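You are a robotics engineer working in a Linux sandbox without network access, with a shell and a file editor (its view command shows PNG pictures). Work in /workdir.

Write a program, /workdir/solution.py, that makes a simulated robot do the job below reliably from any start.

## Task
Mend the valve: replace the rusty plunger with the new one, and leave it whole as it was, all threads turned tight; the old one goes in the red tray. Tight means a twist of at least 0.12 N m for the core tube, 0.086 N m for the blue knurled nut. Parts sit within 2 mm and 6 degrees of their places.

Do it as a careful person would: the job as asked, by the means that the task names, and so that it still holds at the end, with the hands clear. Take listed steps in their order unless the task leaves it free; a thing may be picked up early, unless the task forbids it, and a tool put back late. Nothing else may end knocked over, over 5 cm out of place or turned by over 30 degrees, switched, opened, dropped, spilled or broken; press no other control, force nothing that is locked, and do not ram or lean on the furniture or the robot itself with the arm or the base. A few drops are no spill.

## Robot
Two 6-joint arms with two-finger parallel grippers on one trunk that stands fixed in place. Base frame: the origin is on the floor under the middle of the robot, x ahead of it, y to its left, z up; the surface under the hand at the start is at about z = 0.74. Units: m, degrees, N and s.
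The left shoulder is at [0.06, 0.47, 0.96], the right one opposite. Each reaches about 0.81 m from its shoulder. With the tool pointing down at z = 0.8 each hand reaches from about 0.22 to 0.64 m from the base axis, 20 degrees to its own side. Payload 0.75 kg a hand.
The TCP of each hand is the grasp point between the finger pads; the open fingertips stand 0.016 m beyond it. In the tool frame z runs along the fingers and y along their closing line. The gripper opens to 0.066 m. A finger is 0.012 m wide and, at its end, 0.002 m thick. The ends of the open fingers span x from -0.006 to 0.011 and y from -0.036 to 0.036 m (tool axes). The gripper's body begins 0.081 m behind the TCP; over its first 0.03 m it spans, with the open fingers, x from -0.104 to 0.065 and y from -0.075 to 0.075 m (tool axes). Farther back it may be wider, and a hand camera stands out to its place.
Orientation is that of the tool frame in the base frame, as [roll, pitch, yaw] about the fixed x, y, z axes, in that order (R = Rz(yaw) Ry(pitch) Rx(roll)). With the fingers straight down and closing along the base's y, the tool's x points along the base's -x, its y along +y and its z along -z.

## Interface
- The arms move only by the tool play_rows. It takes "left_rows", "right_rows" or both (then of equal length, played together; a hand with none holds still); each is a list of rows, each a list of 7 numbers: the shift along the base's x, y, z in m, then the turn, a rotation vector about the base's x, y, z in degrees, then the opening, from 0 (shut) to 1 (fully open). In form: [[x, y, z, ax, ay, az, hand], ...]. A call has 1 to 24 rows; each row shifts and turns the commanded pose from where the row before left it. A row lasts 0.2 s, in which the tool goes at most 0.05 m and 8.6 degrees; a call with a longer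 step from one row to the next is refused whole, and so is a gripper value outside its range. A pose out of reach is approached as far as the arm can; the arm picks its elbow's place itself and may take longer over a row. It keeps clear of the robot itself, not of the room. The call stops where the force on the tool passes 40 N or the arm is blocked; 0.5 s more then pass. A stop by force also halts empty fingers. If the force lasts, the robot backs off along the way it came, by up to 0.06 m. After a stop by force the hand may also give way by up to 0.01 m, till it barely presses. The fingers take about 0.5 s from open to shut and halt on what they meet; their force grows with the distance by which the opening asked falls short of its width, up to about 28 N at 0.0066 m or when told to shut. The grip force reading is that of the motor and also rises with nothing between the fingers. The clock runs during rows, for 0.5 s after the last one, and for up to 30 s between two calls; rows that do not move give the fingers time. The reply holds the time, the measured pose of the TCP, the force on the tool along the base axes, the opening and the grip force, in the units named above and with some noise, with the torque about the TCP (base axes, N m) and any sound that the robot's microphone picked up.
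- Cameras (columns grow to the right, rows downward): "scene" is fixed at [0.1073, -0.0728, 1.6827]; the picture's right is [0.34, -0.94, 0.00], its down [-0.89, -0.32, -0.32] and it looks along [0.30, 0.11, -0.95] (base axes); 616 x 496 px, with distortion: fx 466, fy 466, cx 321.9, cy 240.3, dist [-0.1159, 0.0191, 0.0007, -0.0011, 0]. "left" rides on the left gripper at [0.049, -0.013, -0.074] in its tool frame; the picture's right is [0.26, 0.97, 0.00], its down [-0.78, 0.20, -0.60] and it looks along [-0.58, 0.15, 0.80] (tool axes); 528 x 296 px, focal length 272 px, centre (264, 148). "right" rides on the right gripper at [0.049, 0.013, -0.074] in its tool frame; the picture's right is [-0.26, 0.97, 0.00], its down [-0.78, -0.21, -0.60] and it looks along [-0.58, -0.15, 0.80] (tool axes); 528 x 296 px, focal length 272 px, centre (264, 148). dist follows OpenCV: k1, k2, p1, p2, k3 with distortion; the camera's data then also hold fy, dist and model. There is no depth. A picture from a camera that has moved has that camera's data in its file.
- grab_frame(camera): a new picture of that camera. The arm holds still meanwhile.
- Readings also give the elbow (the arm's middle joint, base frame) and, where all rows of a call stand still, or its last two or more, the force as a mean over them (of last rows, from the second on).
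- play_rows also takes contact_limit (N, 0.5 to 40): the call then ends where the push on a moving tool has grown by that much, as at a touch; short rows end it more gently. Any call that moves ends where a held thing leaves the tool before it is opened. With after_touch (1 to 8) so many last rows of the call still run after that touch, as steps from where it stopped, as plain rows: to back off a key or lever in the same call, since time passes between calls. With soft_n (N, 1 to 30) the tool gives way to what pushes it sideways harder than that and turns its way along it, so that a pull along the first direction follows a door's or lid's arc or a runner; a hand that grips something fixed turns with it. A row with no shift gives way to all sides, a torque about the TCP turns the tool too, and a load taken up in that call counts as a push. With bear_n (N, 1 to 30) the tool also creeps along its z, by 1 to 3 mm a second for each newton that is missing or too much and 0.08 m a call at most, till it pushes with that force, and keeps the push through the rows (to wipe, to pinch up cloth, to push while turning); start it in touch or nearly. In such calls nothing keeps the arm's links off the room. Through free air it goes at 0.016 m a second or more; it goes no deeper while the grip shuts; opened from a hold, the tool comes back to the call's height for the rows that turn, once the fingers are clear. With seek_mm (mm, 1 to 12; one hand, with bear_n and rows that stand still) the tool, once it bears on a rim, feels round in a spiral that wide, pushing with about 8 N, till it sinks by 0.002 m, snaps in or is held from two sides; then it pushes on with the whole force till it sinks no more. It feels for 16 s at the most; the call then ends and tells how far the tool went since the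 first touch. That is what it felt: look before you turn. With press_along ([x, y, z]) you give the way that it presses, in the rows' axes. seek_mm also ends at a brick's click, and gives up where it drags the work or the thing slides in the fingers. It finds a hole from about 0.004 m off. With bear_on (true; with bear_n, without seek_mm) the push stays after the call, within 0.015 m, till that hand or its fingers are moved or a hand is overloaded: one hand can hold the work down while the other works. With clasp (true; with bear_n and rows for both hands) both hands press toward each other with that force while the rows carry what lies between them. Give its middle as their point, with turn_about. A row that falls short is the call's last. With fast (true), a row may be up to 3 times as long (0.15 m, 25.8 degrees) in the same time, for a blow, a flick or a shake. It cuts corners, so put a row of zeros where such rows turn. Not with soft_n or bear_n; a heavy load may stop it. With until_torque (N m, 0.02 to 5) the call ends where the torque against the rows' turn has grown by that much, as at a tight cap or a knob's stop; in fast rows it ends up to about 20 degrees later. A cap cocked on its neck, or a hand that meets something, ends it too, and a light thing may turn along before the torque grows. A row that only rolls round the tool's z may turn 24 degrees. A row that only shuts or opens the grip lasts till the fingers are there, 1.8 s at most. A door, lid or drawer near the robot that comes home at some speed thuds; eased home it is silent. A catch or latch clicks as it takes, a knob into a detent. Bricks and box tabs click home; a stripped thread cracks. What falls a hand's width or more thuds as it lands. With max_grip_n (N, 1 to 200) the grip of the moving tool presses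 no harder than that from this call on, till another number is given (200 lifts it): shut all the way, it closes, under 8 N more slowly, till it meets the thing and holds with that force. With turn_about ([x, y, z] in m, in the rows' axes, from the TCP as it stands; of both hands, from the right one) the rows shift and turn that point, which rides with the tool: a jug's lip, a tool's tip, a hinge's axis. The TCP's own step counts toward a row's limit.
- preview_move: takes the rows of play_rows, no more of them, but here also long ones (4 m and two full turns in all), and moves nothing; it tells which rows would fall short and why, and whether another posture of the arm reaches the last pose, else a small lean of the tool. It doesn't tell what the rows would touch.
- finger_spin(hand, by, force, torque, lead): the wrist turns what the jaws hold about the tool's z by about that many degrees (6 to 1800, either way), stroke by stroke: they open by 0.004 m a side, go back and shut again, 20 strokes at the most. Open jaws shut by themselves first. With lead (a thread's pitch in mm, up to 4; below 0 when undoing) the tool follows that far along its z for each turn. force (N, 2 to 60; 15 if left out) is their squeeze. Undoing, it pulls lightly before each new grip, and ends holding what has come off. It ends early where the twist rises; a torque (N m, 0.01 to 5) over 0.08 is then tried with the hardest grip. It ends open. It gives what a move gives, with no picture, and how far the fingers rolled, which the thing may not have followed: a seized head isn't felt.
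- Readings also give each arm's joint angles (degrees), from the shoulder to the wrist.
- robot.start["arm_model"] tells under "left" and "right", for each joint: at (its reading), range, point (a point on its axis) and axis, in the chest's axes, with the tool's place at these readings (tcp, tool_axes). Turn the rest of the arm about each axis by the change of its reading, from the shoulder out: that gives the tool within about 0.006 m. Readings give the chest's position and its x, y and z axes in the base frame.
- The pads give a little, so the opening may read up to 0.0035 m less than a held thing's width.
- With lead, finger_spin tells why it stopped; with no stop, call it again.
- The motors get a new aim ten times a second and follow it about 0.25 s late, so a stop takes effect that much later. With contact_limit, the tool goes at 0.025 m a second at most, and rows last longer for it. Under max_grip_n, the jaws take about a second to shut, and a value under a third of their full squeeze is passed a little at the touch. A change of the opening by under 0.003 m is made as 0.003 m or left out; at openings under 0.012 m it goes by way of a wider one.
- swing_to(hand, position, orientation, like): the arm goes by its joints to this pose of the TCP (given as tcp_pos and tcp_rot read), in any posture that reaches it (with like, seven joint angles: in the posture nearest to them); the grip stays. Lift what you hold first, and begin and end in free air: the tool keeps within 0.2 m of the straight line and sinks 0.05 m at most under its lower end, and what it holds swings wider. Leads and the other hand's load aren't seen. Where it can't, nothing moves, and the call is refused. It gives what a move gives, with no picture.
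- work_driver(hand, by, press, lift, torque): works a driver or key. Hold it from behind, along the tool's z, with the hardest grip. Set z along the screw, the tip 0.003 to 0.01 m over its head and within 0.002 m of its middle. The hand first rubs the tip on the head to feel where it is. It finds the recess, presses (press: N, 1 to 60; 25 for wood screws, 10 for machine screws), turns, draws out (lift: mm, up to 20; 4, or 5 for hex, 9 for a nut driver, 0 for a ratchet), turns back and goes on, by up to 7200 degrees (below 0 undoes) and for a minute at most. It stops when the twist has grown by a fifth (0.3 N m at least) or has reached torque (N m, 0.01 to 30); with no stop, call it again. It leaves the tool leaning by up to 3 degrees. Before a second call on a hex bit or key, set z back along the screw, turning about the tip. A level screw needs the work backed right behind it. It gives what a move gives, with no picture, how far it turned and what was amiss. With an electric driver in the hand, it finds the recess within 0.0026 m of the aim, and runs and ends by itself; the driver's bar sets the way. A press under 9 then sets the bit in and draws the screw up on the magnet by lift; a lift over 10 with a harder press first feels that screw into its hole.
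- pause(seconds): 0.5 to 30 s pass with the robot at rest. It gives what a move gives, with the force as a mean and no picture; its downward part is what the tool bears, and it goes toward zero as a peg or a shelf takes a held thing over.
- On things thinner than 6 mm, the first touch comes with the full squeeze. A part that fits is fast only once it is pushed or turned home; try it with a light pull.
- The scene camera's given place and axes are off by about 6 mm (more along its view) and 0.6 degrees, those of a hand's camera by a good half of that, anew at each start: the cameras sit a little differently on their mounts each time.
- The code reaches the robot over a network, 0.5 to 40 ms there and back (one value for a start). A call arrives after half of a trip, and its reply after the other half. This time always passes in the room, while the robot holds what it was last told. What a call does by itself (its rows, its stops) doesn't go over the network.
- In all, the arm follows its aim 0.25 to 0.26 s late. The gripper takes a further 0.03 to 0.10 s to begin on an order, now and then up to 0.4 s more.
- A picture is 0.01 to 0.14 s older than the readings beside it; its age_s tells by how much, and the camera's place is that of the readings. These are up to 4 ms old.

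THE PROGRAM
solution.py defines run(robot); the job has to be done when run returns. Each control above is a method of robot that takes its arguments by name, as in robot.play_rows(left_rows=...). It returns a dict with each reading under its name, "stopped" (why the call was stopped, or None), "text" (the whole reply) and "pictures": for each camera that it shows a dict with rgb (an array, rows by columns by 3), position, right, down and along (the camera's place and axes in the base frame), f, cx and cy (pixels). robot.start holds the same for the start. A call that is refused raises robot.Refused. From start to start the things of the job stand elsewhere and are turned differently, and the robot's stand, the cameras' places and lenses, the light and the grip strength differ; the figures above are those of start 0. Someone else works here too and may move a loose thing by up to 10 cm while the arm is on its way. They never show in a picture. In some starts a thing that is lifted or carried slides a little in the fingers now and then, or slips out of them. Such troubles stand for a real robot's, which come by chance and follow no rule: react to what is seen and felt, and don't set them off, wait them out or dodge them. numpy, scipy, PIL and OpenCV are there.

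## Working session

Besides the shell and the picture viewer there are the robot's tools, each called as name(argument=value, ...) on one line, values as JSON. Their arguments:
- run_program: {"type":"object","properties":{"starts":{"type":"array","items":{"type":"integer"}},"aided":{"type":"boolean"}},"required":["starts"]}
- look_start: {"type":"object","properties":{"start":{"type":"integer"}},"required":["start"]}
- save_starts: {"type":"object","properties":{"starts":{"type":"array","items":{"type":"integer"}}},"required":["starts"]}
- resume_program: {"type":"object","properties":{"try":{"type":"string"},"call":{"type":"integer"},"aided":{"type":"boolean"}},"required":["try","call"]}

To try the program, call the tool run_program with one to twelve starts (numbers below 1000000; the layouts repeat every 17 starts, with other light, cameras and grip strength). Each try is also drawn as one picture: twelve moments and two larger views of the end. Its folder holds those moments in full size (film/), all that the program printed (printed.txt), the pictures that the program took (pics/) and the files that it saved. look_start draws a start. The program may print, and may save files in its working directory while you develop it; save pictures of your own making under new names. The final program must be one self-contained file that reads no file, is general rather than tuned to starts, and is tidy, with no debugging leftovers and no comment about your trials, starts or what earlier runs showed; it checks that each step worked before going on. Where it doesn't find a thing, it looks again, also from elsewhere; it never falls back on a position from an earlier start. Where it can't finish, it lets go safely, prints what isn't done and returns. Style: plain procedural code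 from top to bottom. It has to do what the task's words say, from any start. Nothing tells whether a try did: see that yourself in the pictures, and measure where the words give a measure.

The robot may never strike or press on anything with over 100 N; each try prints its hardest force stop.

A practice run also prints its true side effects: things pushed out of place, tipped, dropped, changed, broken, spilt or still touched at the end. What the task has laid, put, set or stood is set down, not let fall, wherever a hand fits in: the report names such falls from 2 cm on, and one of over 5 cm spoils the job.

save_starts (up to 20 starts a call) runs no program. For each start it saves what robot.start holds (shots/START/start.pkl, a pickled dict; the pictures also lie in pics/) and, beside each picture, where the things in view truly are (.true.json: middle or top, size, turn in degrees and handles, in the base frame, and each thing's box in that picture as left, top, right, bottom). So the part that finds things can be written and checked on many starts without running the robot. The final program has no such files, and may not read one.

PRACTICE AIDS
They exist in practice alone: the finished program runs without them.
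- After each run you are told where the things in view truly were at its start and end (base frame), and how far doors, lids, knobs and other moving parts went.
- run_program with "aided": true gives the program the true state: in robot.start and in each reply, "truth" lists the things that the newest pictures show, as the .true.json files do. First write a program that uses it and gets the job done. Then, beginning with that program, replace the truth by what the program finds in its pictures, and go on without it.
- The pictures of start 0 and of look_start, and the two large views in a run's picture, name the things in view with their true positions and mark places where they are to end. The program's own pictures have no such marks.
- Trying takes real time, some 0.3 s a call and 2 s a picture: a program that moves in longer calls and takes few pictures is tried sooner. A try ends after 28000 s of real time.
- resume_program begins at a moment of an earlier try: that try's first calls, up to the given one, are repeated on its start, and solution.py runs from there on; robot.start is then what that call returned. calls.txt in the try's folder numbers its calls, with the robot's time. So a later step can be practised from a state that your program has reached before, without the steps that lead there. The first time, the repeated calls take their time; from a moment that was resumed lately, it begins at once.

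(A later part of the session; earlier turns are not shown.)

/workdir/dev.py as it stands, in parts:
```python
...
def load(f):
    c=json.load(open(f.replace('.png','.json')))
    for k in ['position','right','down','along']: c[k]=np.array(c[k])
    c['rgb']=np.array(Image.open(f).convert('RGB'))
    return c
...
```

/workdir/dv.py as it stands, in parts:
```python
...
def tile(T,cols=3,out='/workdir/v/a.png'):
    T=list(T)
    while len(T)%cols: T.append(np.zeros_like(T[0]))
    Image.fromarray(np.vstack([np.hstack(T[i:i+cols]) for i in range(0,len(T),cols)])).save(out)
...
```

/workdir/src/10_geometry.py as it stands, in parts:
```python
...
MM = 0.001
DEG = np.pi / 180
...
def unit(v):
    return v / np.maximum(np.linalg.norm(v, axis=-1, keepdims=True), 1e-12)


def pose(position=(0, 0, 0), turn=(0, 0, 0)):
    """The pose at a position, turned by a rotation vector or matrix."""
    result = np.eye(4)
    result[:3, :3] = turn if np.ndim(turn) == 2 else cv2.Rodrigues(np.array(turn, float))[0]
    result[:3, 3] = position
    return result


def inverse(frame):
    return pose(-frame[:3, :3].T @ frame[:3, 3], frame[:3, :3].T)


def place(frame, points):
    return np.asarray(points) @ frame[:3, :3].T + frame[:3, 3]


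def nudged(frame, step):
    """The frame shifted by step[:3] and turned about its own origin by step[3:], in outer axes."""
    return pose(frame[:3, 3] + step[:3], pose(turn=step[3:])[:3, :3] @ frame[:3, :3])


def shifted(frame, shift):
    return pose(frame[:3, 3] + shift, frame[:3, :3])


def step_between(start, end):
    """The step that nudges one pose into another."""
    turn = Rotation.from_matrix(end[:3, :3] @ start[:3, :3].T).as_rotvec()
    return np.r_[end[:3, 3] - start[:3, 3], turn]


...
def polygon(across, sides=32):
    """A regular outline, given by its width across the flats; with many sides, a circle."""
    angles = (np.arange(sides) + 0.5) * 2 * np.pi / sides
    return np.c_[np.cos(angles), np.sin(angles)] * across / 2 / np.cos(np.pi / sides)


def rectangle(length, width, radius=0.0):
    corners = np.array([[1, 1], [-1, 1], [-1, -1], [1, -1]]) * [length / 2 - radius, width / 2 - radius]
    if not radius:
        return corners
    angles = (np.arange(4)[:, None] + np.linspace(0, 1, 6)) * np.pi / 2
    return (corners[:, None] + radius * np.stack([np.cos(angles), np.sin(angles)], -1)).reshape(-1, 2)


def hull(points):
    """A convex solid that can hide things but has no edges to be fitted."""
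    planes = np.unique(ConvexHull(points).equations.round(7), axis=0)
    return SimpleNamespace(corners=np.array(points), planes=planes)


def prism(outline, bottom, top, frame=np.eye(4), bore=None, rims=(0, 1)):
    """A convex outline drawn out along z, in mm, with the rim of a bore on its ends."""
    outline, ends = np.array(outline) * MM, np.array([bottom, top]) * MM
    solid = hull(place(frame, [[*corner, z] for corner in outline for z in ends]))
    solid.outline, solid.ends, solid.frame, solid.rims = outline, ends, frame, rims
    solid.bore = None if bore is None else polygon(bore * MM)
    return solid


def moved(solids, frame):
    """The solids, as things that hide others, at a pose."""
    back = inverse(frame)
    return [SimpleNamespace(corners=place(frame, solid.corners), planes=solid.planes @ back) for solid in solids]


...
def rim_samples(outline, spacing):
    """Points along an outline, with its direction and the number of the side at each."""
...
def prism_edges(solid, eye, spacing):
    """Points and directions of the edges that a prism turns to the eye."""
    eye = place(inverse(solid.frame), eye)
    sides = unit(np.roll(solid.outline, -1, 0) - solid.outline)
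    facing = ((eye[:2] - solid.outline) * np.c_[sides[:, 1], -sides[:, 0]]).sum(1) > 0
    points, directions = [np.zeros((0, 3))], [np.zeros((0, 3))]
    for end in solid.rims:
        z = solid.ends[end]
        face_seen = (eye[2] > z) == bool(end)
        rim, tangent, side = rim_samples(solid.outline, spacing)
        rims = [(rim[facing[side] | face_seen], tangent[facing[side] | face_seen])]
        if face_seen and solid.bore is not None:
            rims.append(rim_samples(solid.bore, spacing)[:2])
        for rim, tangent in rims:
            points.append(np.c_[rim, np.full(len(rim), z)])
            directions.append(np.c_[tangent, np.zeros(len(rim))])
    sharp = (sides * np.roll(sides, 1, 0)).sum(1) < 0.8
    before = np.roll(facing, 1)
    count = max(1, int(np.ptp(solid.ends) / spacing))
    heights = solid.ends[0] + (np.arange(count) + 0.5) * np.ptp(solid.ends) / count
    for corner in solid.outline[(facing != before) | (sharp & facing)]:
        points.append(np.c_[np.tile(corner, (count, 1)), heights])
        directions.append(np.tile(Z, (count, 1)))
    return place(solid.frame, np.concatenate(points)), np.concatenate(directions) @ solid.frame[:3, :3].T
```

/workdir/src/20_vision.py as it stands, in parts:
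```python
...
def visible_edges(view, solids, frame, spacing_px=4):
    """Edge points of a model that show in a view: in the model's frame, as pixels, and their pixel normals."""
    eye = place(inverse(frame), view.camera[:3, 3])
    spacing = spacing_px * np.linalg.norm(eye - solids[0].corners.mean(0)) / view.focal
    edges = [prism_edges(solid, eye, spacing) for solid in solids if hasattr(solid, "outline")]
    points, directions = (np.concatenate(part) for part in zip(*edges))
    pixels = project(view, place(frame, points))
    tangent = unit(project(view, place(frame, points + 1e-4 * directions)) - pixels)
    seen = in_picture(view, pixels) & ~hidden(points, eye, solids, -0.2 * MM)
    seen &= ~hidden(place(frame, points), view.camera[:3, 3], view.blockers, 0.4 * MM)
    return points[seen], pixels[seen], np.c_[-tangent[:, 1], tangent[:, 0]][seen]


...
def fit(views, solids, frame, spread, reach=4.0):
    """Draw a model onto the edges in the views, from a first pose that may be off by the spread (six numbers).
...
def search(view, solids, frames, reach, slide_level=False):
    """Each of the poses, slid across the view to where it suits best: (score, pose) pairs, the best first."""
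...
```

View /workdir/v/a.png

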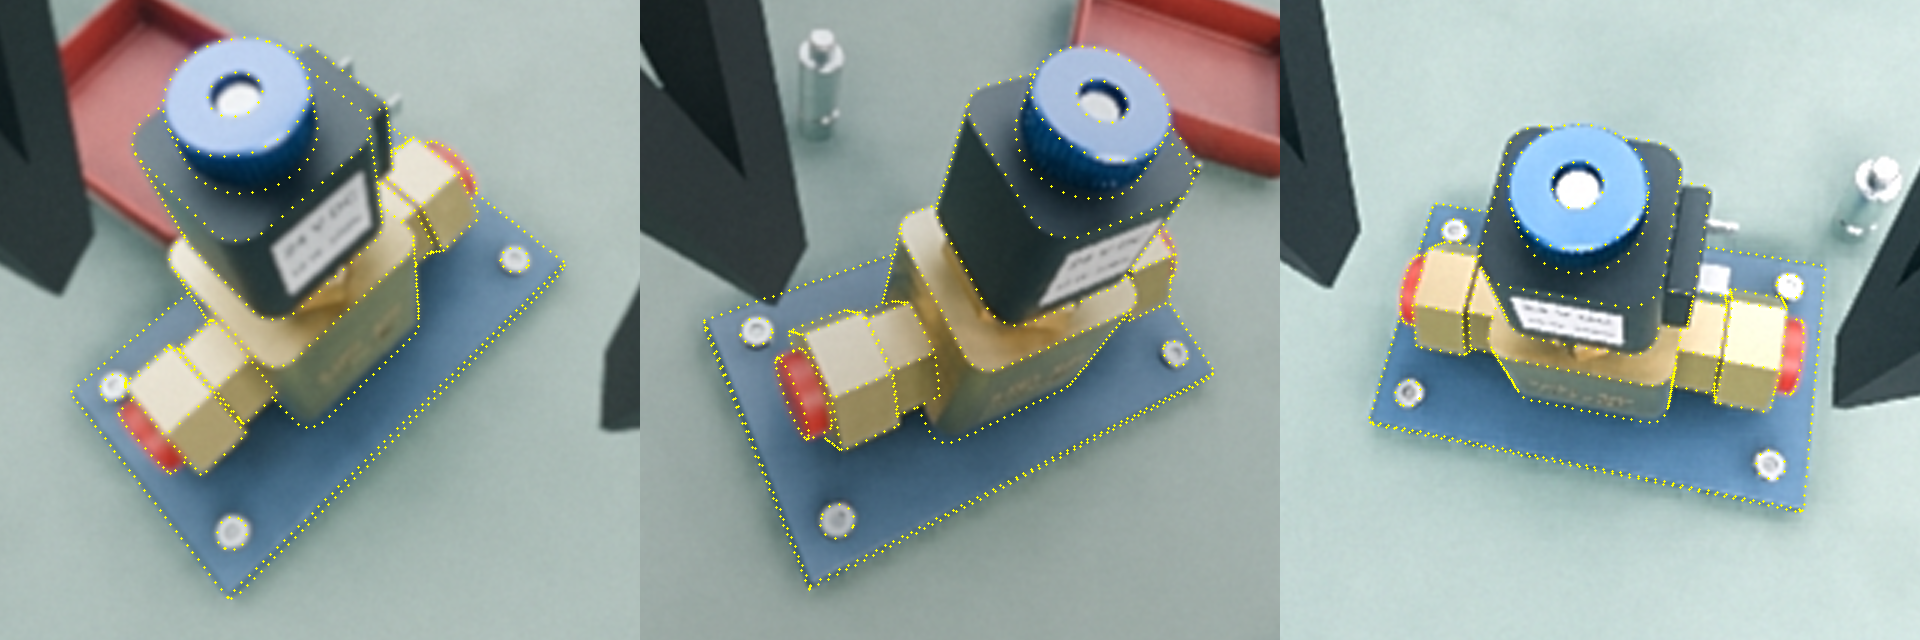

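```bash
cd /workdir; cat > src/15_models.py <<'E'
# ---------------------------------------------------------------- the parts, each with its origin under its axis

EDGE_STEP = 14.0


def port(side):
    frame = pose([0, 0, 30.5 * MM], Y * side * np.pi / 2)
    return [prism(polygon(26, 6), 25, 38, frame, rims=[0]), prism(polygon(30, 6), 38, 54, frame),
            prism(polygon(22), 54, 60, frame)]


BODY = ([prism(rectangle(50, 46, 6), 8, 62), prism(rectangle(140, 80), 0, 7.5)] + port(1) + port(-1)
        + [prism(polygon(8.5), 8, 10.7, pose([x * MM, y * MM, 0]), rims=[1]) for x in (-59, 59) for y in (-29, 29)])
NUT = [prism(polygon(28), 0, 13, bore=10.5)]
COIL = [prism(rectangle(38.5, 38.5, 7), 0, 39), prism(rectangle(7, 26) + [22.5, 0], 7.5, 34)]


def stacked(solids, frame):
    """The solids of a part as they sit at a pose in another part's frame."""
    return [prism(s.outline / MM, *(s.ends / MM), frame @ s.frame, s.bore, s.rims) for s in solids]


def finger(side, opening, shape=(3.6, 5.0, 0.35, 0.095, 0.2, 0.45, 0.0)):
    """One finger in the tool's frame, with the three edges of its outline round the tip."""
    middle, half, far_x, far_y, near_x, near_y, thick = shape
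    flip, out = np.array([1, side, 1]) * MM, np.array([0, opening / 2 / MM, 0])
    far, near = np.array([middle - half, 0, 16]), np.array([middle + half, thick, 16])
    up_far, up_near = np.array([-far_x, far_y, -1]), np.array([near_x, near_y, -1])
    solid = hull((np.array([far, near, near + [0, 0.5, 0], far + 75 * up_far, far + 75 * up_far + [0, 22, 0],
                            near + 75 * up_near, near + 75 * up_near * [1, 0.2, 1]]) + out) * flip)
    lines = [(far + 3 * up_far, far + 36 * up_far, 18), (near + 2 * up_near, near + 24 * up_near, 18),
             (0.8 * far + 0.2 * near, 0.2 * far + 0.8 * near, 8)]
    solid.wires = (np.concatenate([(np.linspace(a, b, n) + out) * flip for a, b, n in lines]),
                   np.concatenate([np.tile(unit((b - a) * flip), (n, 1)) for a, b, n in lines]))
    return solid


E
python3 - <<'E'
import re
s=open('/workdir/src/10_geometry.py').read()
s=s.replace("    solid.bore = None if bore is None else polygon(bore * MM)\n","    solid.bore = bore\n")
s=s.replace("rims.append(rim_samples(solid.bore, spacing)[:2])","rims.append(rim_samples(polygon(solid.bore * MM), spacing)[:2])")
open('/workdir/src/10_geometry.py','w').write(s)
s=open('/workdir/src/20_vision.py').read()
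s=s.replace("""if hasattr(solid, "outline")]
""","""if hasattr(solid, "outline")]
    edges += [solid.wires for solid in solids if hasattr(solid, "wires")]
""")
open('/workdir/src/20_vision.py','w').write(s)
E
cat > src/30_arm.py <<'E'
# ---------------------------------------------------------------- the arms

JOINTS = [0, 1, 3, 4, 5, 6]
CAMERA_AXES = np.array([[0.2555, 0.9668, 0.0], [-0.7758, 0.2050, -0.5967], [-0.5769, 0.1525, 0.8025]]).T


def new_arm(start, hand):
    model = start["arm_model"][hand]
    chest = pose(start["chest position"], np.array(start["chest axes"]).T)
    return SimpleNamespace(
        hand=hand, zero=np.radians(model["at"])[JOINTS], limits=np.radians(model["range"])[JOINTS],
        axes=unit(np.array(model["axis"])[JOINTS] @ chest[:3, :3].T),
        points=place(chest, np.array(model["point"])[JOINTS]),
        tool=chest @ pose(model["tcp"], Rotation.from_matrix(np.array(model["tool_axes"]).T).as_matrix()),
        errors=np.zeros(8), lag=np.zeros(6))


def forward(arm, joints):
    """The tool's pose at joint angles, and its rates of shift and turn with each joint."""
    frame, axes, points = np.eye(4), [], []
    for axis, point, angle in zip(arm.axes, arm.points, joints - arm.zero):
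        axes.append(frame[:3, :3] @ axis)
        points.append(place(frame, point))
        turn = cv2.Rodrigues(axis * angle)[0]
        frame = frame @ pose(point - turn @ point, turn)
    tool = frame @ arm.tool
    return tool, np.r_[np.cross(axes, tool[:3, 3] - np.array(points)).T, np.array(axes).T]


E
cat > t2.py <<'E'
from dv import *
JJ=JOINTS
def camof(p): return pose(p['position'],Rotation.from_matrix(np.c_[p['right'],p['down'],p['along']]).as_matrix())
def rd(r,h): return pose(r[h+'_tcp_pos'],Rotation.from_euler('xyz',r[h+'_tcp_rot'],degrees=True).as_matrix())
def mk(rgb,cam,bl=[]): return SimpleNamespace(camera=cam,focal=271.7,centre=np.array([263.5,147.5]),image=rgb.astype(np.float32),blockers=bl,maps=None)
WHOLE=BODY+stacked(COIL,pose([0,0,.074]))+stacked(NUT,pose([0,0,.113]))
import time
RES={}
for run in ['003_start0','003_start1','003_start8']:
    L=pickle.load(open(f'runs/{run}/log.pkl','rb'))
    V=pose([*L['V']['centre'][:2],0.74],-Z*np.pi/2)
    for h in ['left','right']:
        E=[e for e in L['log'] if e['h']==h]
        nominal=inverse(rd(E[0]['r'],h))@camof(E[0]['pic'])
        F=[finger(1,.066),finger(-1,.066)]
        M=[]
        for e in E[-6:]:
            v=mk(e['pic']['rgb'],nominal)
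            c=search(v,F,[pose(nominal[:3,2]*d) for d in np.arange(-14,15,2)*MM],40)
            f=fit([v],F,c[0][1],[.004]*3+[.006]*3,3); M.append(inverse(f.pose)@nominal)
        S=np.array([step_between(nominal,m) for m in M]); 
        mount=nudged(nominal,np.median(S,0))
        print(run,h,'mount',np.median(S,0)*[1e3,1e3,1e3,57,57,57],'sd',S.std(0)*[1e3,1e3,1e3,57,57,57],round(f.score,2),f.count)
        D=[];t0=time.time()
        for e in E:
            T=rd(e['r'],h); v=mk(e['pic']['rgb'],T@mount,moved(F,T))
            c=search(v,WHOLE,[nudged(V,np.r_[0,0,0,0,0,a*DEG]) for a in (-6,-3,0,3,6)],40)
            f=fit([v],WHOLE,c[0][1],[.01]*3+[.07]*3,6); f=fit([v],WHOLE,f.pose,[.01]*3+[.07]*3,2.5)
            D.append(dict(q=np.radians(e['r'][h+'_joint angles'])[JJ],T=T,f=f,v=v,rel=inverse(v.camera)@f.pose,c=c[0][0]))
        print(' scores',np.array([d['f'].score for d in D]),(time.time()-t0)/len(E))
        RES[run,h]=(D,mount,V,new_arm(L['start'],h))
pickle.dump(RES,open('t2.pkl','wb'))
E
python3 t2.py
```

```text
003_start0 left mount [ 1.65 -0.68  1.01  0.07 -0.06 -0.31] sd [0.03 0.08 0.07 0.03 0.01 0.03] 0.95 88
 scores [0.61 0.62 0.62 0.62 0.63 0.63 0.62 0.62 0.63 0.64 0.62 0.62 0.6  0.67 0.59 0.61 0.63 0.59 0.57 0.61 0.58 0.63 0.6  0.57 0.46 0.54 0.54 0.6  0.63] 0.14972366957828917
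003_start0 right mount [-6.61 -4.    5.08  0.08 -0.01  0.06] sd [0.01 0.02 0.02 0.01 0.01 0.01] 0.94 88
 scores [0.32 0.4  0.43 0.36 0.7  0.41 0.36 0.45] 0.14749228954315186
003_start1 left mount [ 2.78  0.76 -1.92  0.04  0.04 -0.33] sd [0.02 0.06 0.02 0.02 0.01 0.02] 0.92 88
 scores [0.67 0.66 0.66 0.66 0.67 0.65 0.65 0.66 0.66 0.67 0.65 0.66 0.63 0.69 0.64 0.66 0.67 0.67 0.62 0.67 0.65 0.64 0.67 0.6  0.66 0.6  0.6  0.66 0.66] 0.15656839568039466
003_start1 right mount [ 3.33  0.01 -1.6   0.08  0.01  0.01] sd [0.03 0.05 0.03 0.01 0.02 0.03] 0.89 88
 scores [0.7  0.67 0.68 0.71 0.7  0.71 0.71 0.65] 0.151391863822937
003_start8 left mount [ 8.08  0.04 -4.1  -0.07 -0.1  -0.07] sd [0.01 0.04 0.03 0.02 0.01 0.02] 0.93 88
 scores [0.71 0.69 0.7  0.7  0.7  0.7  0.71 0.7  0.7  0.71 0.7  0.7  0.68 0.72 0.69 0.71 0.7  0.7  0.68 0.71 0.73 0.72 0.72 0.65 0.69 0.68 0.64 0.69 0.69] 0.1560964666563889
003_start8 right mount [ 0.64 -3.32 -2.83 -0.03 -0.05  0.44] sd [0.02 0.06 0.03 0.01 0.01 0.03] 0.91 88
 scores [0.63 0.61 0.6  0.62 0.62 0.64 0.62 0.58] 0.14848759770393372
```

```bash
cd /workdir; cat > t3.py <<'E'
from dv import *
RES=pickle.load(open('t2.pkl','rb'))
def gravity_arm(arm,q):
    T,J=forward(arm,q); return J[2]
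for (run,h),(D,mount,V,arm) in RES.items():
    D=[d for d in D if d['f'].score>0.55]
    if len(D)<6: print(run,h,[step_between(V,d['f'].pose)*[1e3,1e3,1e3,57,57,57] for d in D]); continue
    for mode in ['off','off+cam','off+cam+sag']:
        def res(x,show=False):
            r=[];raw=[]
            Vp=nudged(V,np.r_[x[6:9],0,0,x[9]])
            for d in D:
                T0,J=forward(arm,d['q'])
                dq=x[:6]+np.r_[0,x[16]*(J[2,1]+0.45),x[17]*(J[2,2]+0.3),0,x[18]*J[2,4],0]
                T=forward(arm,d['q']+dq)[0]@inverse(T0)@d['T']
                C=T@nudged(mount,x[10:16])
                pred=d['v'].camera@inverse(C)@Vp
                e=step_between(d['f'].pose,pred)
                cov=np.linalg.inv(d['f'].information)*0.3+np.diag([.00015]*3+[.001]*3)**2
                r.append(np.linalg.solve(np.linalg.cholesky(cov),e))
                raw.append(np.r_[e[:3]+np.cross(e[3:],[0,0,0.08]),e[3:]]*[1e3,1e3,1e3,57,57,57])
            if show: return np.array(raw)
            pr=np.r_[[.05]*6,[.0005,.0005,.003,.01],[.01 if 'cam' in mode else 1e-5]*3,[.004]*3,[.1 if 'sag' in mode else 1e-6]*3]
            return np.r_[np.concatenate(r),x/pr]
        o=least_squares(res,np.zeros(19),loss='soft_l1',x_scale=1e-3); x=o.x
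        print(run,h,mode,len(D),'cost',round(o.cost,1),'dq',np.degrees(x[:6]),'V',x[6:10]*[1e3,1e3,1e3,57],'cam',x[10:16]*[1e3,1e3,1e3,57,57,57],'sag',x[16:],'rms',res(x,1).std(0))
    if h=='left' and run=='003_start1': print(res(x,1))
E
python3 t3.py
```

```text
003_start0 left off 26 cost 76.9 dq [-1.04  0.05 -0.49  4.29 -0.63  1.76] V [ 3.2  -5.74 -1.09 -0.03] cam [ 0.    0.   -0.    0.22  0.22 -0.08] sag [ 0. -0.  0.] rms [0.16 0.29 0.27 0.09 0.09 0.05]
003_start0 left off+cam 26 cost 74.1 dq [-1.08  0.07 -0.67  4.28 -0.46  1.79] V [ 3.74 -5.53  0.76 -0.04] cam [ 0.03  0.21 -1.15  0.24  0.22 -0.  ] sag [-0.  0.  0.] rms [0.16 0.27 0.27 0.09 0.09 0.05]
003_start0 left off+cam+sag 26 cost 71.7 dq [-1.18 -0.18 -0.46  4.28 -0.45  1.7 ] V [ 3.71 -4.27  2.56 -0.04] cam [ 0.1   0.27 -2.04  0.23  0.22 -0.  ] sag [-0.01 -0.    0.04] rms [0.16 0.25 0.27 0.1  0.09 0.05]
003_start0 right [array([12.06, 13.9 , 26.1 ,  6.45,  4.74, -7.92])]
003_start1 left off 29 cost 236.3 dq [ 0.07  0.23  0.06  0.35 -1.4  -1.22] V [ 4.07 -1.47 -2.63 -0.14] cam [-0.    0.   -0.   -0.02  0.34  0.04] sag [ 0. -0. -0.] rms [0.62 0.63 0.45 0.15 0.16 0.2 ]
003_start1 left off+cam 29 cost 232.2 dq [ 0.05  0.22 -0.13  0.34 -1.19 -1.23] V [ 4.49 -1.59 -0.08 -0.11] cam [-0.14  0.04 -1.59 -0.01  0.36  0.02] sag [-0.  0. -0.] rms [0.62 0.63 0.44 0.15 0.16 0.2 ]
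003_start1 left off+cam+sag 29 cost 231.2 dq [ 0.07  0.22 -0.21  0.33 -1.13 -1.19] V [ 4.54 -1.66  0.23 -0.1 ] cam [-0.18  0.05 -1.63 -0.    0.36  0.02] sag [-0.    0.02 -0.03] rms [0.62 0.63 0.46 0.15 0.16 0.19]
[[-0.37  0.06  0.81 -0.05 -0.01 -0.02]
 [-0.33  0.16 -0.8   0.05 -0.1   0.04]
 [ 1.73  0.41 -0.48  0.    0.08  0.12]
 [-1.75 -0.12 -0.48  0.05  0.01 -0.11]
 [ 0.4   1.86  0.34  0.06 -0.04  0.04]
 [ 0.03 -2.03 -0.23 -0.09  0.02 -0.07]
 [ 0.02  0.36 -0.02 -0.13 -0.04  0.26]
 [ 0.03 -0.27 -0.07 -0.05 -0.07 -0.25]
 [-0.81 -0.27 -0.18 -0.01  0.16 -0.05]
 [ 1.43  0.32  0.32  0.14 -0.48 -0.09]
 [ 0.31  0.58  0.02  0.2   0.05 -0.06]
 [-0.2  -0.97 -0.2  -0.3   0.09 -0.  ]
 [-0.12 -0.08  0.59 -0.01  0.08 -0.07]
 [ 0.41 -0.19 -1.16  0.02 -0.02 -0.1 ]
 [ 0.01  0.56  0.08  0.03  0.24  0.32]
 [ 0.14  0.14 -0.22 -0.05 -0.31 -0.33]
 [ 0.25 -0.34 -0.11  0.05  0.23  0.32]
 [ 0.76 -0.92 -0.96  0.5   0.38  0.23]
 [ 0.14 -0.36  0.02  0.02 -0.13  0.15]
 [-0.68 -0.06  0.07 -0.15 -0.    0.05]
 [-0.02  0.21  0.14  0.28 -0.16  0.25]
 [ 0.31  0.16  0.    0.21 -0.01 -0.18]
 [ 0.12  0.48  0.5  -0.03  0.17  0.29]
 [ 0.2   0.05  0.42  0.04  0.09  0.03]
 [-0.04  0.03 -0.02 -0.03 -0.14 -0.22]
 [-0.44 -0.29  0.16  0.1  -0.05  0.04]
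 [ 0.12  0.37 -0.47 -0.09  0.06 -0.3 ]
 [-0.44 -0.46  0.83  0.13 -0.05 -0.38]
 [ 0.07  0.18 -0.01 -0.08 -0.05  0.17]]
003_start1 right off 8 cost 527.7 dq [ 1.55  3.13 -3.8  -4.75  1.62  2.62] V [ 0.33  6.89 -4.92  0.44] cam [ 0.    0.   -0.    0.33  0.39 -0.05] sag [-0.  0. -0.] rms [2.78 3.95 8.76 0.98 0.55 0.31]
003_start1 right off+cam 8 cost 518.9 dq [ 1.3   2.84 -4.26 -4.71  2.68  2.83] V [ 0.27  1.59  3.48 -0.12] cam [ 2.71  1.06 -4.68  0.34  0.12 -0.  ] sag [-0.  0. -0.] rms [2.8  3.77 8.9  0.97 0.61 0.5 ]
003_start1 right off+cam+sag 8 cost 514.2 dq [ 1.49  1.71 -3.07 -5.05  1.85  3.6 ] V [ 0.21  0.89  4.63 -0.6 ] cam [ 2.03  0.98 -4.35  0.33  0.21 -0.  ] sag [-0.1   0.26 -0.22] rms [2.95 3.74 8.24 0.93 0.63 0.48]
003_start8 left off 29 cost 70.3 dq [ 0.49  0.13  0.   -1.32 -0.03 -2.63] V [ 0.05 -0.05 -1.27 -0.  ] cam [ 0.   -0.   -0.    0.13  0.13 -0.1 ] sag [ 0. -0. -0.] rms [0.2  0.22 0.37 0.08 0.07 0.08]
003_start8 left off+cam 29 cost 64.4 dq [ 0.47  0.07 -0.09 -1.3   0.16 -2.63] V [-0.09  0.11  0.72 -0.12] cam [ 0.41  0.27 -1.07  0.14  0.07  0.03] sag [ 0. -0.  0.] rms [0.18 0.2  0.34 0.07 0.06 0.08]
003_start8 left off+cam+sag 29 cost 63.4 dq [ 0.46  0.1  -0.03 -1.3   0.1  -2.65] V [-0.05  0.07  0.08 -0.13] cam [ 0.41  0.26 -0.82  0.13  0.07  0.03] sag [ 0.   -0.02  0.02] rms [0.19 0.2  0.32 0.07 0.06 0.08]
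003_start8 right off 8 cost 54.5 dq [ 1.64 -0.62  1.17 -3.7  -2.16 -3.09] V [-0.24 -1.72 -0.3   0.42] cam [ 0.   -0.    0.    0.05  0.17  0.07] sag [-0. -0.  0.] rms [0.2  0.47 1.4  0.19 0.09 0.19]
003_start8 right off+cam 8 cost 53.2 dq [ 1.65 -0.59  1.23 -3.71 -2.21 -3.17] V [-0.23 -2.02 -1.76  0.63] cam [ 0.66 -0.81  0.8  -0.03  0.12 -0.02] sag [-0. -0.  0.] rms [0.19 0.4  1.37 0.19 0.11 0.2 ]
003_start8 right off+cam+sag 8 cost 43.2 dq [ 1.59 -0.14  0.11 -3.72 -1.5  -3.53] V [-0.11 -0.35 -2.54  0.96] cam [ 0.65 -0.47  0.5  -0.17  0.13 -0.02] sag [ 0.01 -0.24  0.2 ] rms [0.2  0.26 0.54 0.17 0.12 0.17]
```

```bash
cd /workdir; python3 - <<'E'
import pickle,numpy as np
for run in ['003_start0','003_start1','003_start8']:
    L=pickle.load(open(f'runs/{run}/log.pkl','rb'))['log']
    print(run,[e['pic']['age_s'] for e in L[:8]],[e['pic']['age_s'] for e in L[-3:]])
    print([ (np.round((e['pic']['position']-np.array(e['r']['left_tcp_pos']))*1000,1)).tolist() for e in L[:6]])
E
head -12 runs/003_start1/calls.txt
```

```text
003_start0 [0.035, 0.044, 0.029, 0.023, 0.043, 0.029, 0.047, 0.042] [0.046, 0.026, 0.048]
[[-48.9, -12.7, 72.6], [-47.4, -14.3, 73.6], [-47.9, -13.9, 73.3], [-48.5, -13.6, 73.0], [-48.5, -13.6, 72.9], [-47.9, -14.1, 73.6]]
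003_start1 [0.098, 0.08, 0.086, 0.101, 0.097, 0.092, 0.074, 0.103] [0.075, 0.104, 0.089]
[[-48.8, -13.5, 72.9], [-47.6, -15.3, 73.8], [-48.1, -14.5, 73.5], [-48.0, -14.1, 72.6], [-48.5, -13.9, 73.3], [-47.8, -14.9, 73.4]]
003_start8 [0.026, 0.033, 0.049, 0.033, 0.039, 0.023, 0.03, 0.038] [0.022, 0.052, 0.049]
[[-49.0, -12.8, 72.8], [-47.7, -14.7, 73.8], [-48.3, -13.7, 73.5], [-48.3, -13.7, 72.8], [-48.7, -13.3, 73.1], [-48.3, -14.0, 73.4]]
1 2.3 s play_rows
2 4.4 s play_rows
3 5.4 s play_rows
4 5.4 s grab_frame
5 6.1 s play_rows
6 6.8 s play_rows
7 6.8 s grab_frame
8 7.5 s play_rows
9 8.2 s play_rows
10 8.2 s grab_frame
11 9.0 s play_rows
12 9.7 s play_rows
```

```bash
cd /workdir; cat > src/30_arm.py <<'E'
# ---------------------------------------------------------------- the arms

JOINTS = [0, 1, 3, 4, 5, 6]
FULL_OPENING = 0.066
STICKING = np.array([0.12, 0.55, 0.55, 0.2, 0.2, 0.28]) * DEG  # how far each joint trails its aim


def new_arm(robot, hand):
    start = robot.start
    model = start["arm_model"][hand]
    chest = pose(start["chest position"], np.array(start["chest axes"]).T)
    arm = SimpleNamespace(
        robot=robot, hand=hand, zero=np.radians(model["at"])[JOINTS], limits=np.radians(model["range"])[JOINTS],
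        axes=unit(np.array(model["axis"])[JOINTS] @ chest[:3, :3].T),
        points=place(chest, np.array(model["point"])[JOINTS]),
        rest=chest @ pose(model["tcp"], Rotation.from_matrix(np.array(model["tool_axes"]).T).as_matrix()),
        errors=np.zeros(6), lag=np.zeros(6), grip=1.0, held=None, sightings=[])
    note(arm, start)
    arm.mount = inverse(arm.read) @ camera_pose(start["pictures"][hand])
    return arm


def forward(arm, joints):
    """The tool's pose at joint angles, and its rates of shift and turn with each joint."""
    frame, axes, points = np.eye(4), [], []
    for axis, point, angle in zip(arm.axes, arm.points, joints - arm.zero):
        axes.append(frame[:3, :3] @ axis)
        points.append(place(frame, point))
        turn = cv2.Rodrigues(axis * angle)[0]
        frame = frame @ pose(point - turn @ point, turn)
    tool = frame @ arm.rest
    return tool, np.r_[np.cross(axes, tool[:3, 3] - np.array(points)).T, np.array(axes).T]


def backward(arm, tool, joints):
    """Joint angles near the given ones that bring the tool to a pose, and by how far they miss it."""
    weight = np.array([1, 1, 1, 0.2, 0.2, 0.2])
    for _ in range(40):
        there, rates = forward(arm, joints)
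        miss, rates = step_between(there, tool) * weight, rates * weight[:, None]
        if np.linalg.norm(miss) < 1e-5:
            break
        step = np.linalg.solve(rates.T @ rates + (1e-6 + 0.1 * miss @ miss) * np.eye(6), rates.T @ miss)
        joints = np.clip(joints + step, *arm.limits.T)
    return joints, np.linalg.norm(miss)


def true_tool(arm, joints, read, errors):
    return forward(arm, joints + errors)[0] @ inverse(forward(arm, joints)[0]) @ read


def note(arm, reply):
    """Take in the readings of a reply."""
    hand = arm.hand
    turn = Rotation.from_euler("xyz", reply[hand + "_tcp_rot"], degrees=True).as_matrix()
    arm.reply, arm.read = reply, pose(reply[hand + "_tcp_pos"], turn)
    arm.joints = np.radians(reply[hand + "_joint angles"])[JOINTS]
    arm.tool = true_tool(arm, arm.joints, arm.read, arm.errors)
    arm.opening = reply[hand + "_opening"]
    return reply


def play(arm, steps, still=2, **options):
    """Play steps of the tool, then let it come to rest."""
    rows = [[*step[:3], *np.degrees(step[3:]), arm.grip] for step in list(steps) + [np.zeros(6)] * still]
    for first in range(0, len(rows), 24):
        reply = note(arm, arm.robot.play_rows(**{arm.hand + "_rows": rows[first:first + 24]}, **options))
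        if reply["stopped"]:
            break
    return reply


def between(start, end, share):
    return nudged(start, step_between(start, end) * share)


def move(arm, tool, speed=0.03, **options):
    """Go straight to a true pose of the tool, leading each joint by what its friction holds back."""
    now = arm.joints + arm.errors
    step = step_between(arm.tool, tool)
    count = int(max(np.linalg.norm(step[:3]) / speed, np.linalg.norm(step[3:]) / (7 * DEG))) + 1
    joints = backward(arm, arm.tool, now)[0]
    aim, lag, steps = forward(arm, joints - arm.errors + arm.lag)[0], arm.lag, []
    for k in range(1, count + 1):
        before, joints = joints, backward(arm, between(arm.tool, tool, k / count), joints)[0]
        lag = np.clip(lag + 8 * (joints - before), -STICKING, STICKING)
        previous, aim = aim, forward(arm, joints - arm.errors + lag)[0]
        steps.append(step_between(previous, aim))
    reply = play(arm, steps, **options)
    arm.lag = np.clip(joints + lag - backward(arm, arm.tool, joints)[0], -STICKING, STICKING)
    return reply


def settle(arm, tool, within=0.4 * MM, tries=8):
    """Move to a pose and correct until the fingers are there."""
    for _ in range(tries):
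        move(arm, tool)
        miss = step_between(arm.tool, tool)
        if np.linalg.norm(miss[:2]) < within and abs(miss[2]) < 2 * within and np.linalg.norm(miss[3:]) < 0.7 * DEG:
            return True
    return False


def set_jaws(arm, width, **options):
    arm.grip = float(np.clip(width / FULL_OPENING, 0, 1))
    return play(arm, [], **options)


def pointing(position, yaw, lean=0.0):
    """A tool pose with the camera looking along the yaw and the fingers leaning that way from straight down."""
    return pose(position, Z * yaw) @ pose(turn=Y * (np.pi - lean))


# ---------------------------------------------------------------- the hand cameras

def camera_pose(picture):
    axes = np.c_[picture["right"], picture["down"], picture["along"]]
    return pose(picture["position"], Rotation.from_matrix(axes).as_matrix())


def new_view(picture, camera, blockers=()):
    return SimpleNamespace(image=picture["rgb"].astype(np.float32), camera=camera, focal=picture["f"],
                           centre=np.array([picture["cx"], picture["cy"]]) - 0.5, blockers=list(blockers), maps=None)


def fingers(opening):
    return [finger(1, opening), finger(-1, opening)]


def look(arm):
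    """A picture from the hand's camera, placed where the camera truly is."""
    picture = arm.robot.grab_frame(camera=arm.hand)["pictures"][arm.hand]
    view = new_view(picture, arm.tool @ arm.mount, moved(fingers(arm.opening), arm.tool))
    view.tool, view.joints, view.read, view.opening = arm.tool, arm.joints, arm.read, arm.opening
    return view


def find_mount(arm, view):
    """Find how the camera sits on the hand from the outline of the open fingers."""
    local = SimpleNamespace(**{**vars(view), "camera": arm.mount, "blockers": []})
    model = fingers(arm.opening)
    guesses = search(local, model, [pose(arm.mount[:3, 2] * depth) for depth in np.arange(-14, 15, 2) * MM], 45)
    found = fit([local], model, guesses[0][1], [4 * MM] * 3 + [0.3 * DEG] * 3, 3)
    if found.score > 0.7:
        arm.mount = inverse(found.pose) @ arm.mount
        view.camera, view.blockers = view.tool @ arm.mount, moved(model, view.tool)
    return found.score > 0.7


def add_sighting(arm, view, found):
    """Keep where a picture showed the valve, in the camera's own frame."""
    turn = np.kron(np.eye(2), view.camera[:3, :3])
    spread = 0.3 * np.linalg.inv(found.information + np.eye(6)) + np.diag([0.15 * MM] * 3 + [0.06 * DEG] * 3) ** 2
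    arm.sightings.append(SimpleNamespace(
        joints=view.joints, read=view.read, valve=inverse(view.camera) @ found.pose,
        weight=np.linalg.inv(np.linalg.cholesky(turn.T @ spread @ turn))))


def calibrate(arm, valve, spread):
    """Work out the joints' errors and the valve's pose from all sightings. Gives the valve's pose."""
    arm.fingers_mount = getattr(arm, "fingers_mount", arm.mount)
    prior = np.r_[[2.5 * DEG] * 6, [0.3 * MM] * 3, [0.25 * DEG] * 3, spread]

    def misses(values):
        errors, mount, there = np.split(values * prior, 3)
        rows = [values]
        for seen in arm.sightings:
            camera = true_tool(arm, seen.joints, seen.read, errors) @ nudged(pose(), mount) @ arm.fingers_mount
            rows.append(seen.weight @ step_between(seen.valve, inverse(camera) @ nudged(valve, there)))
        return np.concatenate(rows)

    result = least_squares(misses, np.zeros(18), loss="soft_l1", f_scale=2.0, diff_step=None)
    arm.errors, mount, there = np.split(result.x * prior, 3)
    arm.mount = nudged(pose(), mount) @ arm.fingers_mount
    note(arm, arm.reply)
    return nudged(valve, there)


E
cat > build.py <<'E'
import glob,sys
s=''.join(open(f).read() for f in sorted(glob.glob('/workdir/src/[0-8]*.py')))
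for f in sys.argv[1:]: s+='\n\n'+open(f).read()
open('/workdir/solution.py','w').write(s.rstrip()+'\n')
E
cat > devlog.py <<'E'
import pickle as _pk, os as _os
np.set_printoptions(suppress=True,precision=2,linewidth=200)
_LOG=open('dev.txt','w'); _VIEWS=[]
def dbg(*a): print(*a,file=_LOG,flush=True)
U6=np.array([1e3]*3+[57.3]*3)
_look=look
def look(arm,tag=''):
    v=_look(arm); d=dict(vars(v)); d['image']=d['image'].astype(np.uint8); d['tag']=tag; d['t']=arm.reply['t']; d['hand']=arm.hand
    _os.makedirs('views',exist_ok=True); _pk.dump(d,open(f'views/{len(_VIEWS):03d}.pkl','wb')); _VIEWS.append(1)
    return v
def truth(reply,name):
    return next((t for t in reply['truth'] if t['name']==name),None)
def save_arm(arm,name,**k):
    _pk.dump(({a:b for a,b in vars(arm).items() if a not in('robot','reply')},k),open(name+'.pkl','wb'))
def load_arm(robot,path):
    d,k=_pk.load(open(path,'rb')); arm=SimpleNamespace(**d); arm.robot=robot; note(arm,robot.start); return arm,k
E
cat >> dv.py <<'E'
def lv(run,k):
    d=pickle.load(open(f'/workdir/runs/{run}/views/{k:03d}.pkl','rb')); d['image']=d['image'].astype(np.float32); return SimpleNamespace(**d)
U6=np.array([1e3]*3+[57.3]*3)
E
cat > x1.py <<'E'
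WHOLE=BODY+stacked(COIL,pose([0,0,.074]))+stacked(NUT,pose([0,0,.113]))
def aim_at(arm,point,yaw,lean,dist):
    T=pointing([0,0,0],yaw,lean); C=T@arm.mount
    return shifted(T,point-C[:3,3]-C[:3,:3]@unit(np.array([0,-0.13,1]))*dist)
def run(robot):
    arm=new_arm(robot,'left'); other=new_arm(robot,'right')
    move(other,pointing([0.3,-0.3,1.04],0))
    c=truth(robot.start,'core tube'); V0=pose([*c['centre'][:2],0.74],Z*c['yaw']*DEG); V=V0
    for k,(yaw,lean,dist) in enumerate([(-30,0,.24),(-30,0,.17),(-100,0,.19),(20,0,0.19),(-60,-10,.19)]):
        move(arm,aim_at(arm,V[:3,3]+[0,0,.06],yaw*DEG,lean*DEG,dist))
        v=look(arm)
        if k==0: dbg('mount',find_mount(arm,v),arm.mount[:3,3]*1e3)
        g=search(v,WHOLE,[nudged(V,np.r_[0,0,0,0,0,a*DEG]) for a in (-6,-3,0,3,6)],40)
        f=fit([v],WHOLE,g[0][1],[.01]*3+[.07]*3,6); f=fit([v],WHOLE,f.pose,[.01]*3+[.07]*3,2.5)
        dbg(k,f.score,step_between(V,f.pose)*U6)
        add_sighting(arm,v,f); V=calibrate(arm,V0,[.0005,.0005,.0005,1e-4,1e-4,0.005])
        dbg(np.degrees(arm.errors),step_between(V0,V)*U6)
    save_arm(arm,'cal',V=V)
    rng=np.random.default_rng(0); T=pointing(V[:3,3]+[0,0,.16],-45*DEG)
    for i in range(14):
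        G=shifted(T,rng.normal(size=3)*(0.015 if i<5 else 0.002 if i<10 else 0.0007)); dbg('goal')
        for k in range(4):
            q0=backward(arm,arm.tool,arm.joints)[0]; qg=backward(arm,G,q0)[0]
            move(arm,G); q1=backward(arm,arm.tool,arm.joints)[0]
            dbg(step_between(G,arm.tool)*U6,np.degrees(qg-q0),np.degrees(q1-qg))
E
python3 build.py devlog.py x1.py
```

```text
(no output)
```

run_program(starts=[1], aided=true)

```text
start 1: the program ran to its end; ended at 84 s after 67 calls; force stops 0; side effects: none; picture: runs/005_start1/film.png
truly, at the start (base frame, m): new plunger middle [0.475, 0.166, 0.763], turned -125.0 degrees; black coil middle [0.375, 0.151, 0.834], turned -90.0 degrees; core tube middle [0.375, 0.155, 0.83], turned -90.0 degrees; blue knurled nut middle [0.375, 0.155, 0.86], turned -90.0 degrees; reject tray top [0.449, 0.016, 0.744], turned -129.0 degrees; plunger holder middle [0.345, -0.035, 0.75], turned -90.0 degrees; red tray middle [0.449, 0.016, 0.752], turned -129.0 degrees; red lead middle [0.283, -0.311, 0.745]; blue lead middle [0.313, -0.323, 0.746]
truly, at the end (base frame, m): black coil middle [0.375, 0.151, 0.834], turned -90.0 degrees; core tube middle [0.375, 0.155, 0.83], turned -90.0 degrees; blue knurled nut middle [0.375, 0.155, 0.86], turned -90.0 degrees; reject tray top [0.449, 0.016, 0.744], turned -129.0 degrees; red tray middle [0.449, 0.016, 0.752], turned -129.0 degrees; plunger holder middle [0.345, -0.035, 0.75], turned -90.0 degrees; valve leaflet middle [0.673, 0.138, 0.873], turned -94.0 degrees; blue lead middle [0.313, -0.323, 0.746]; red lead middle [0.283, -0.311, 0.745]; blue plug middle [0.336, -0.373, 0.747], turned -90.0 degrees; red plug middle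 [0.336, -0.419, 0.747], turned -90.0 degrees
```

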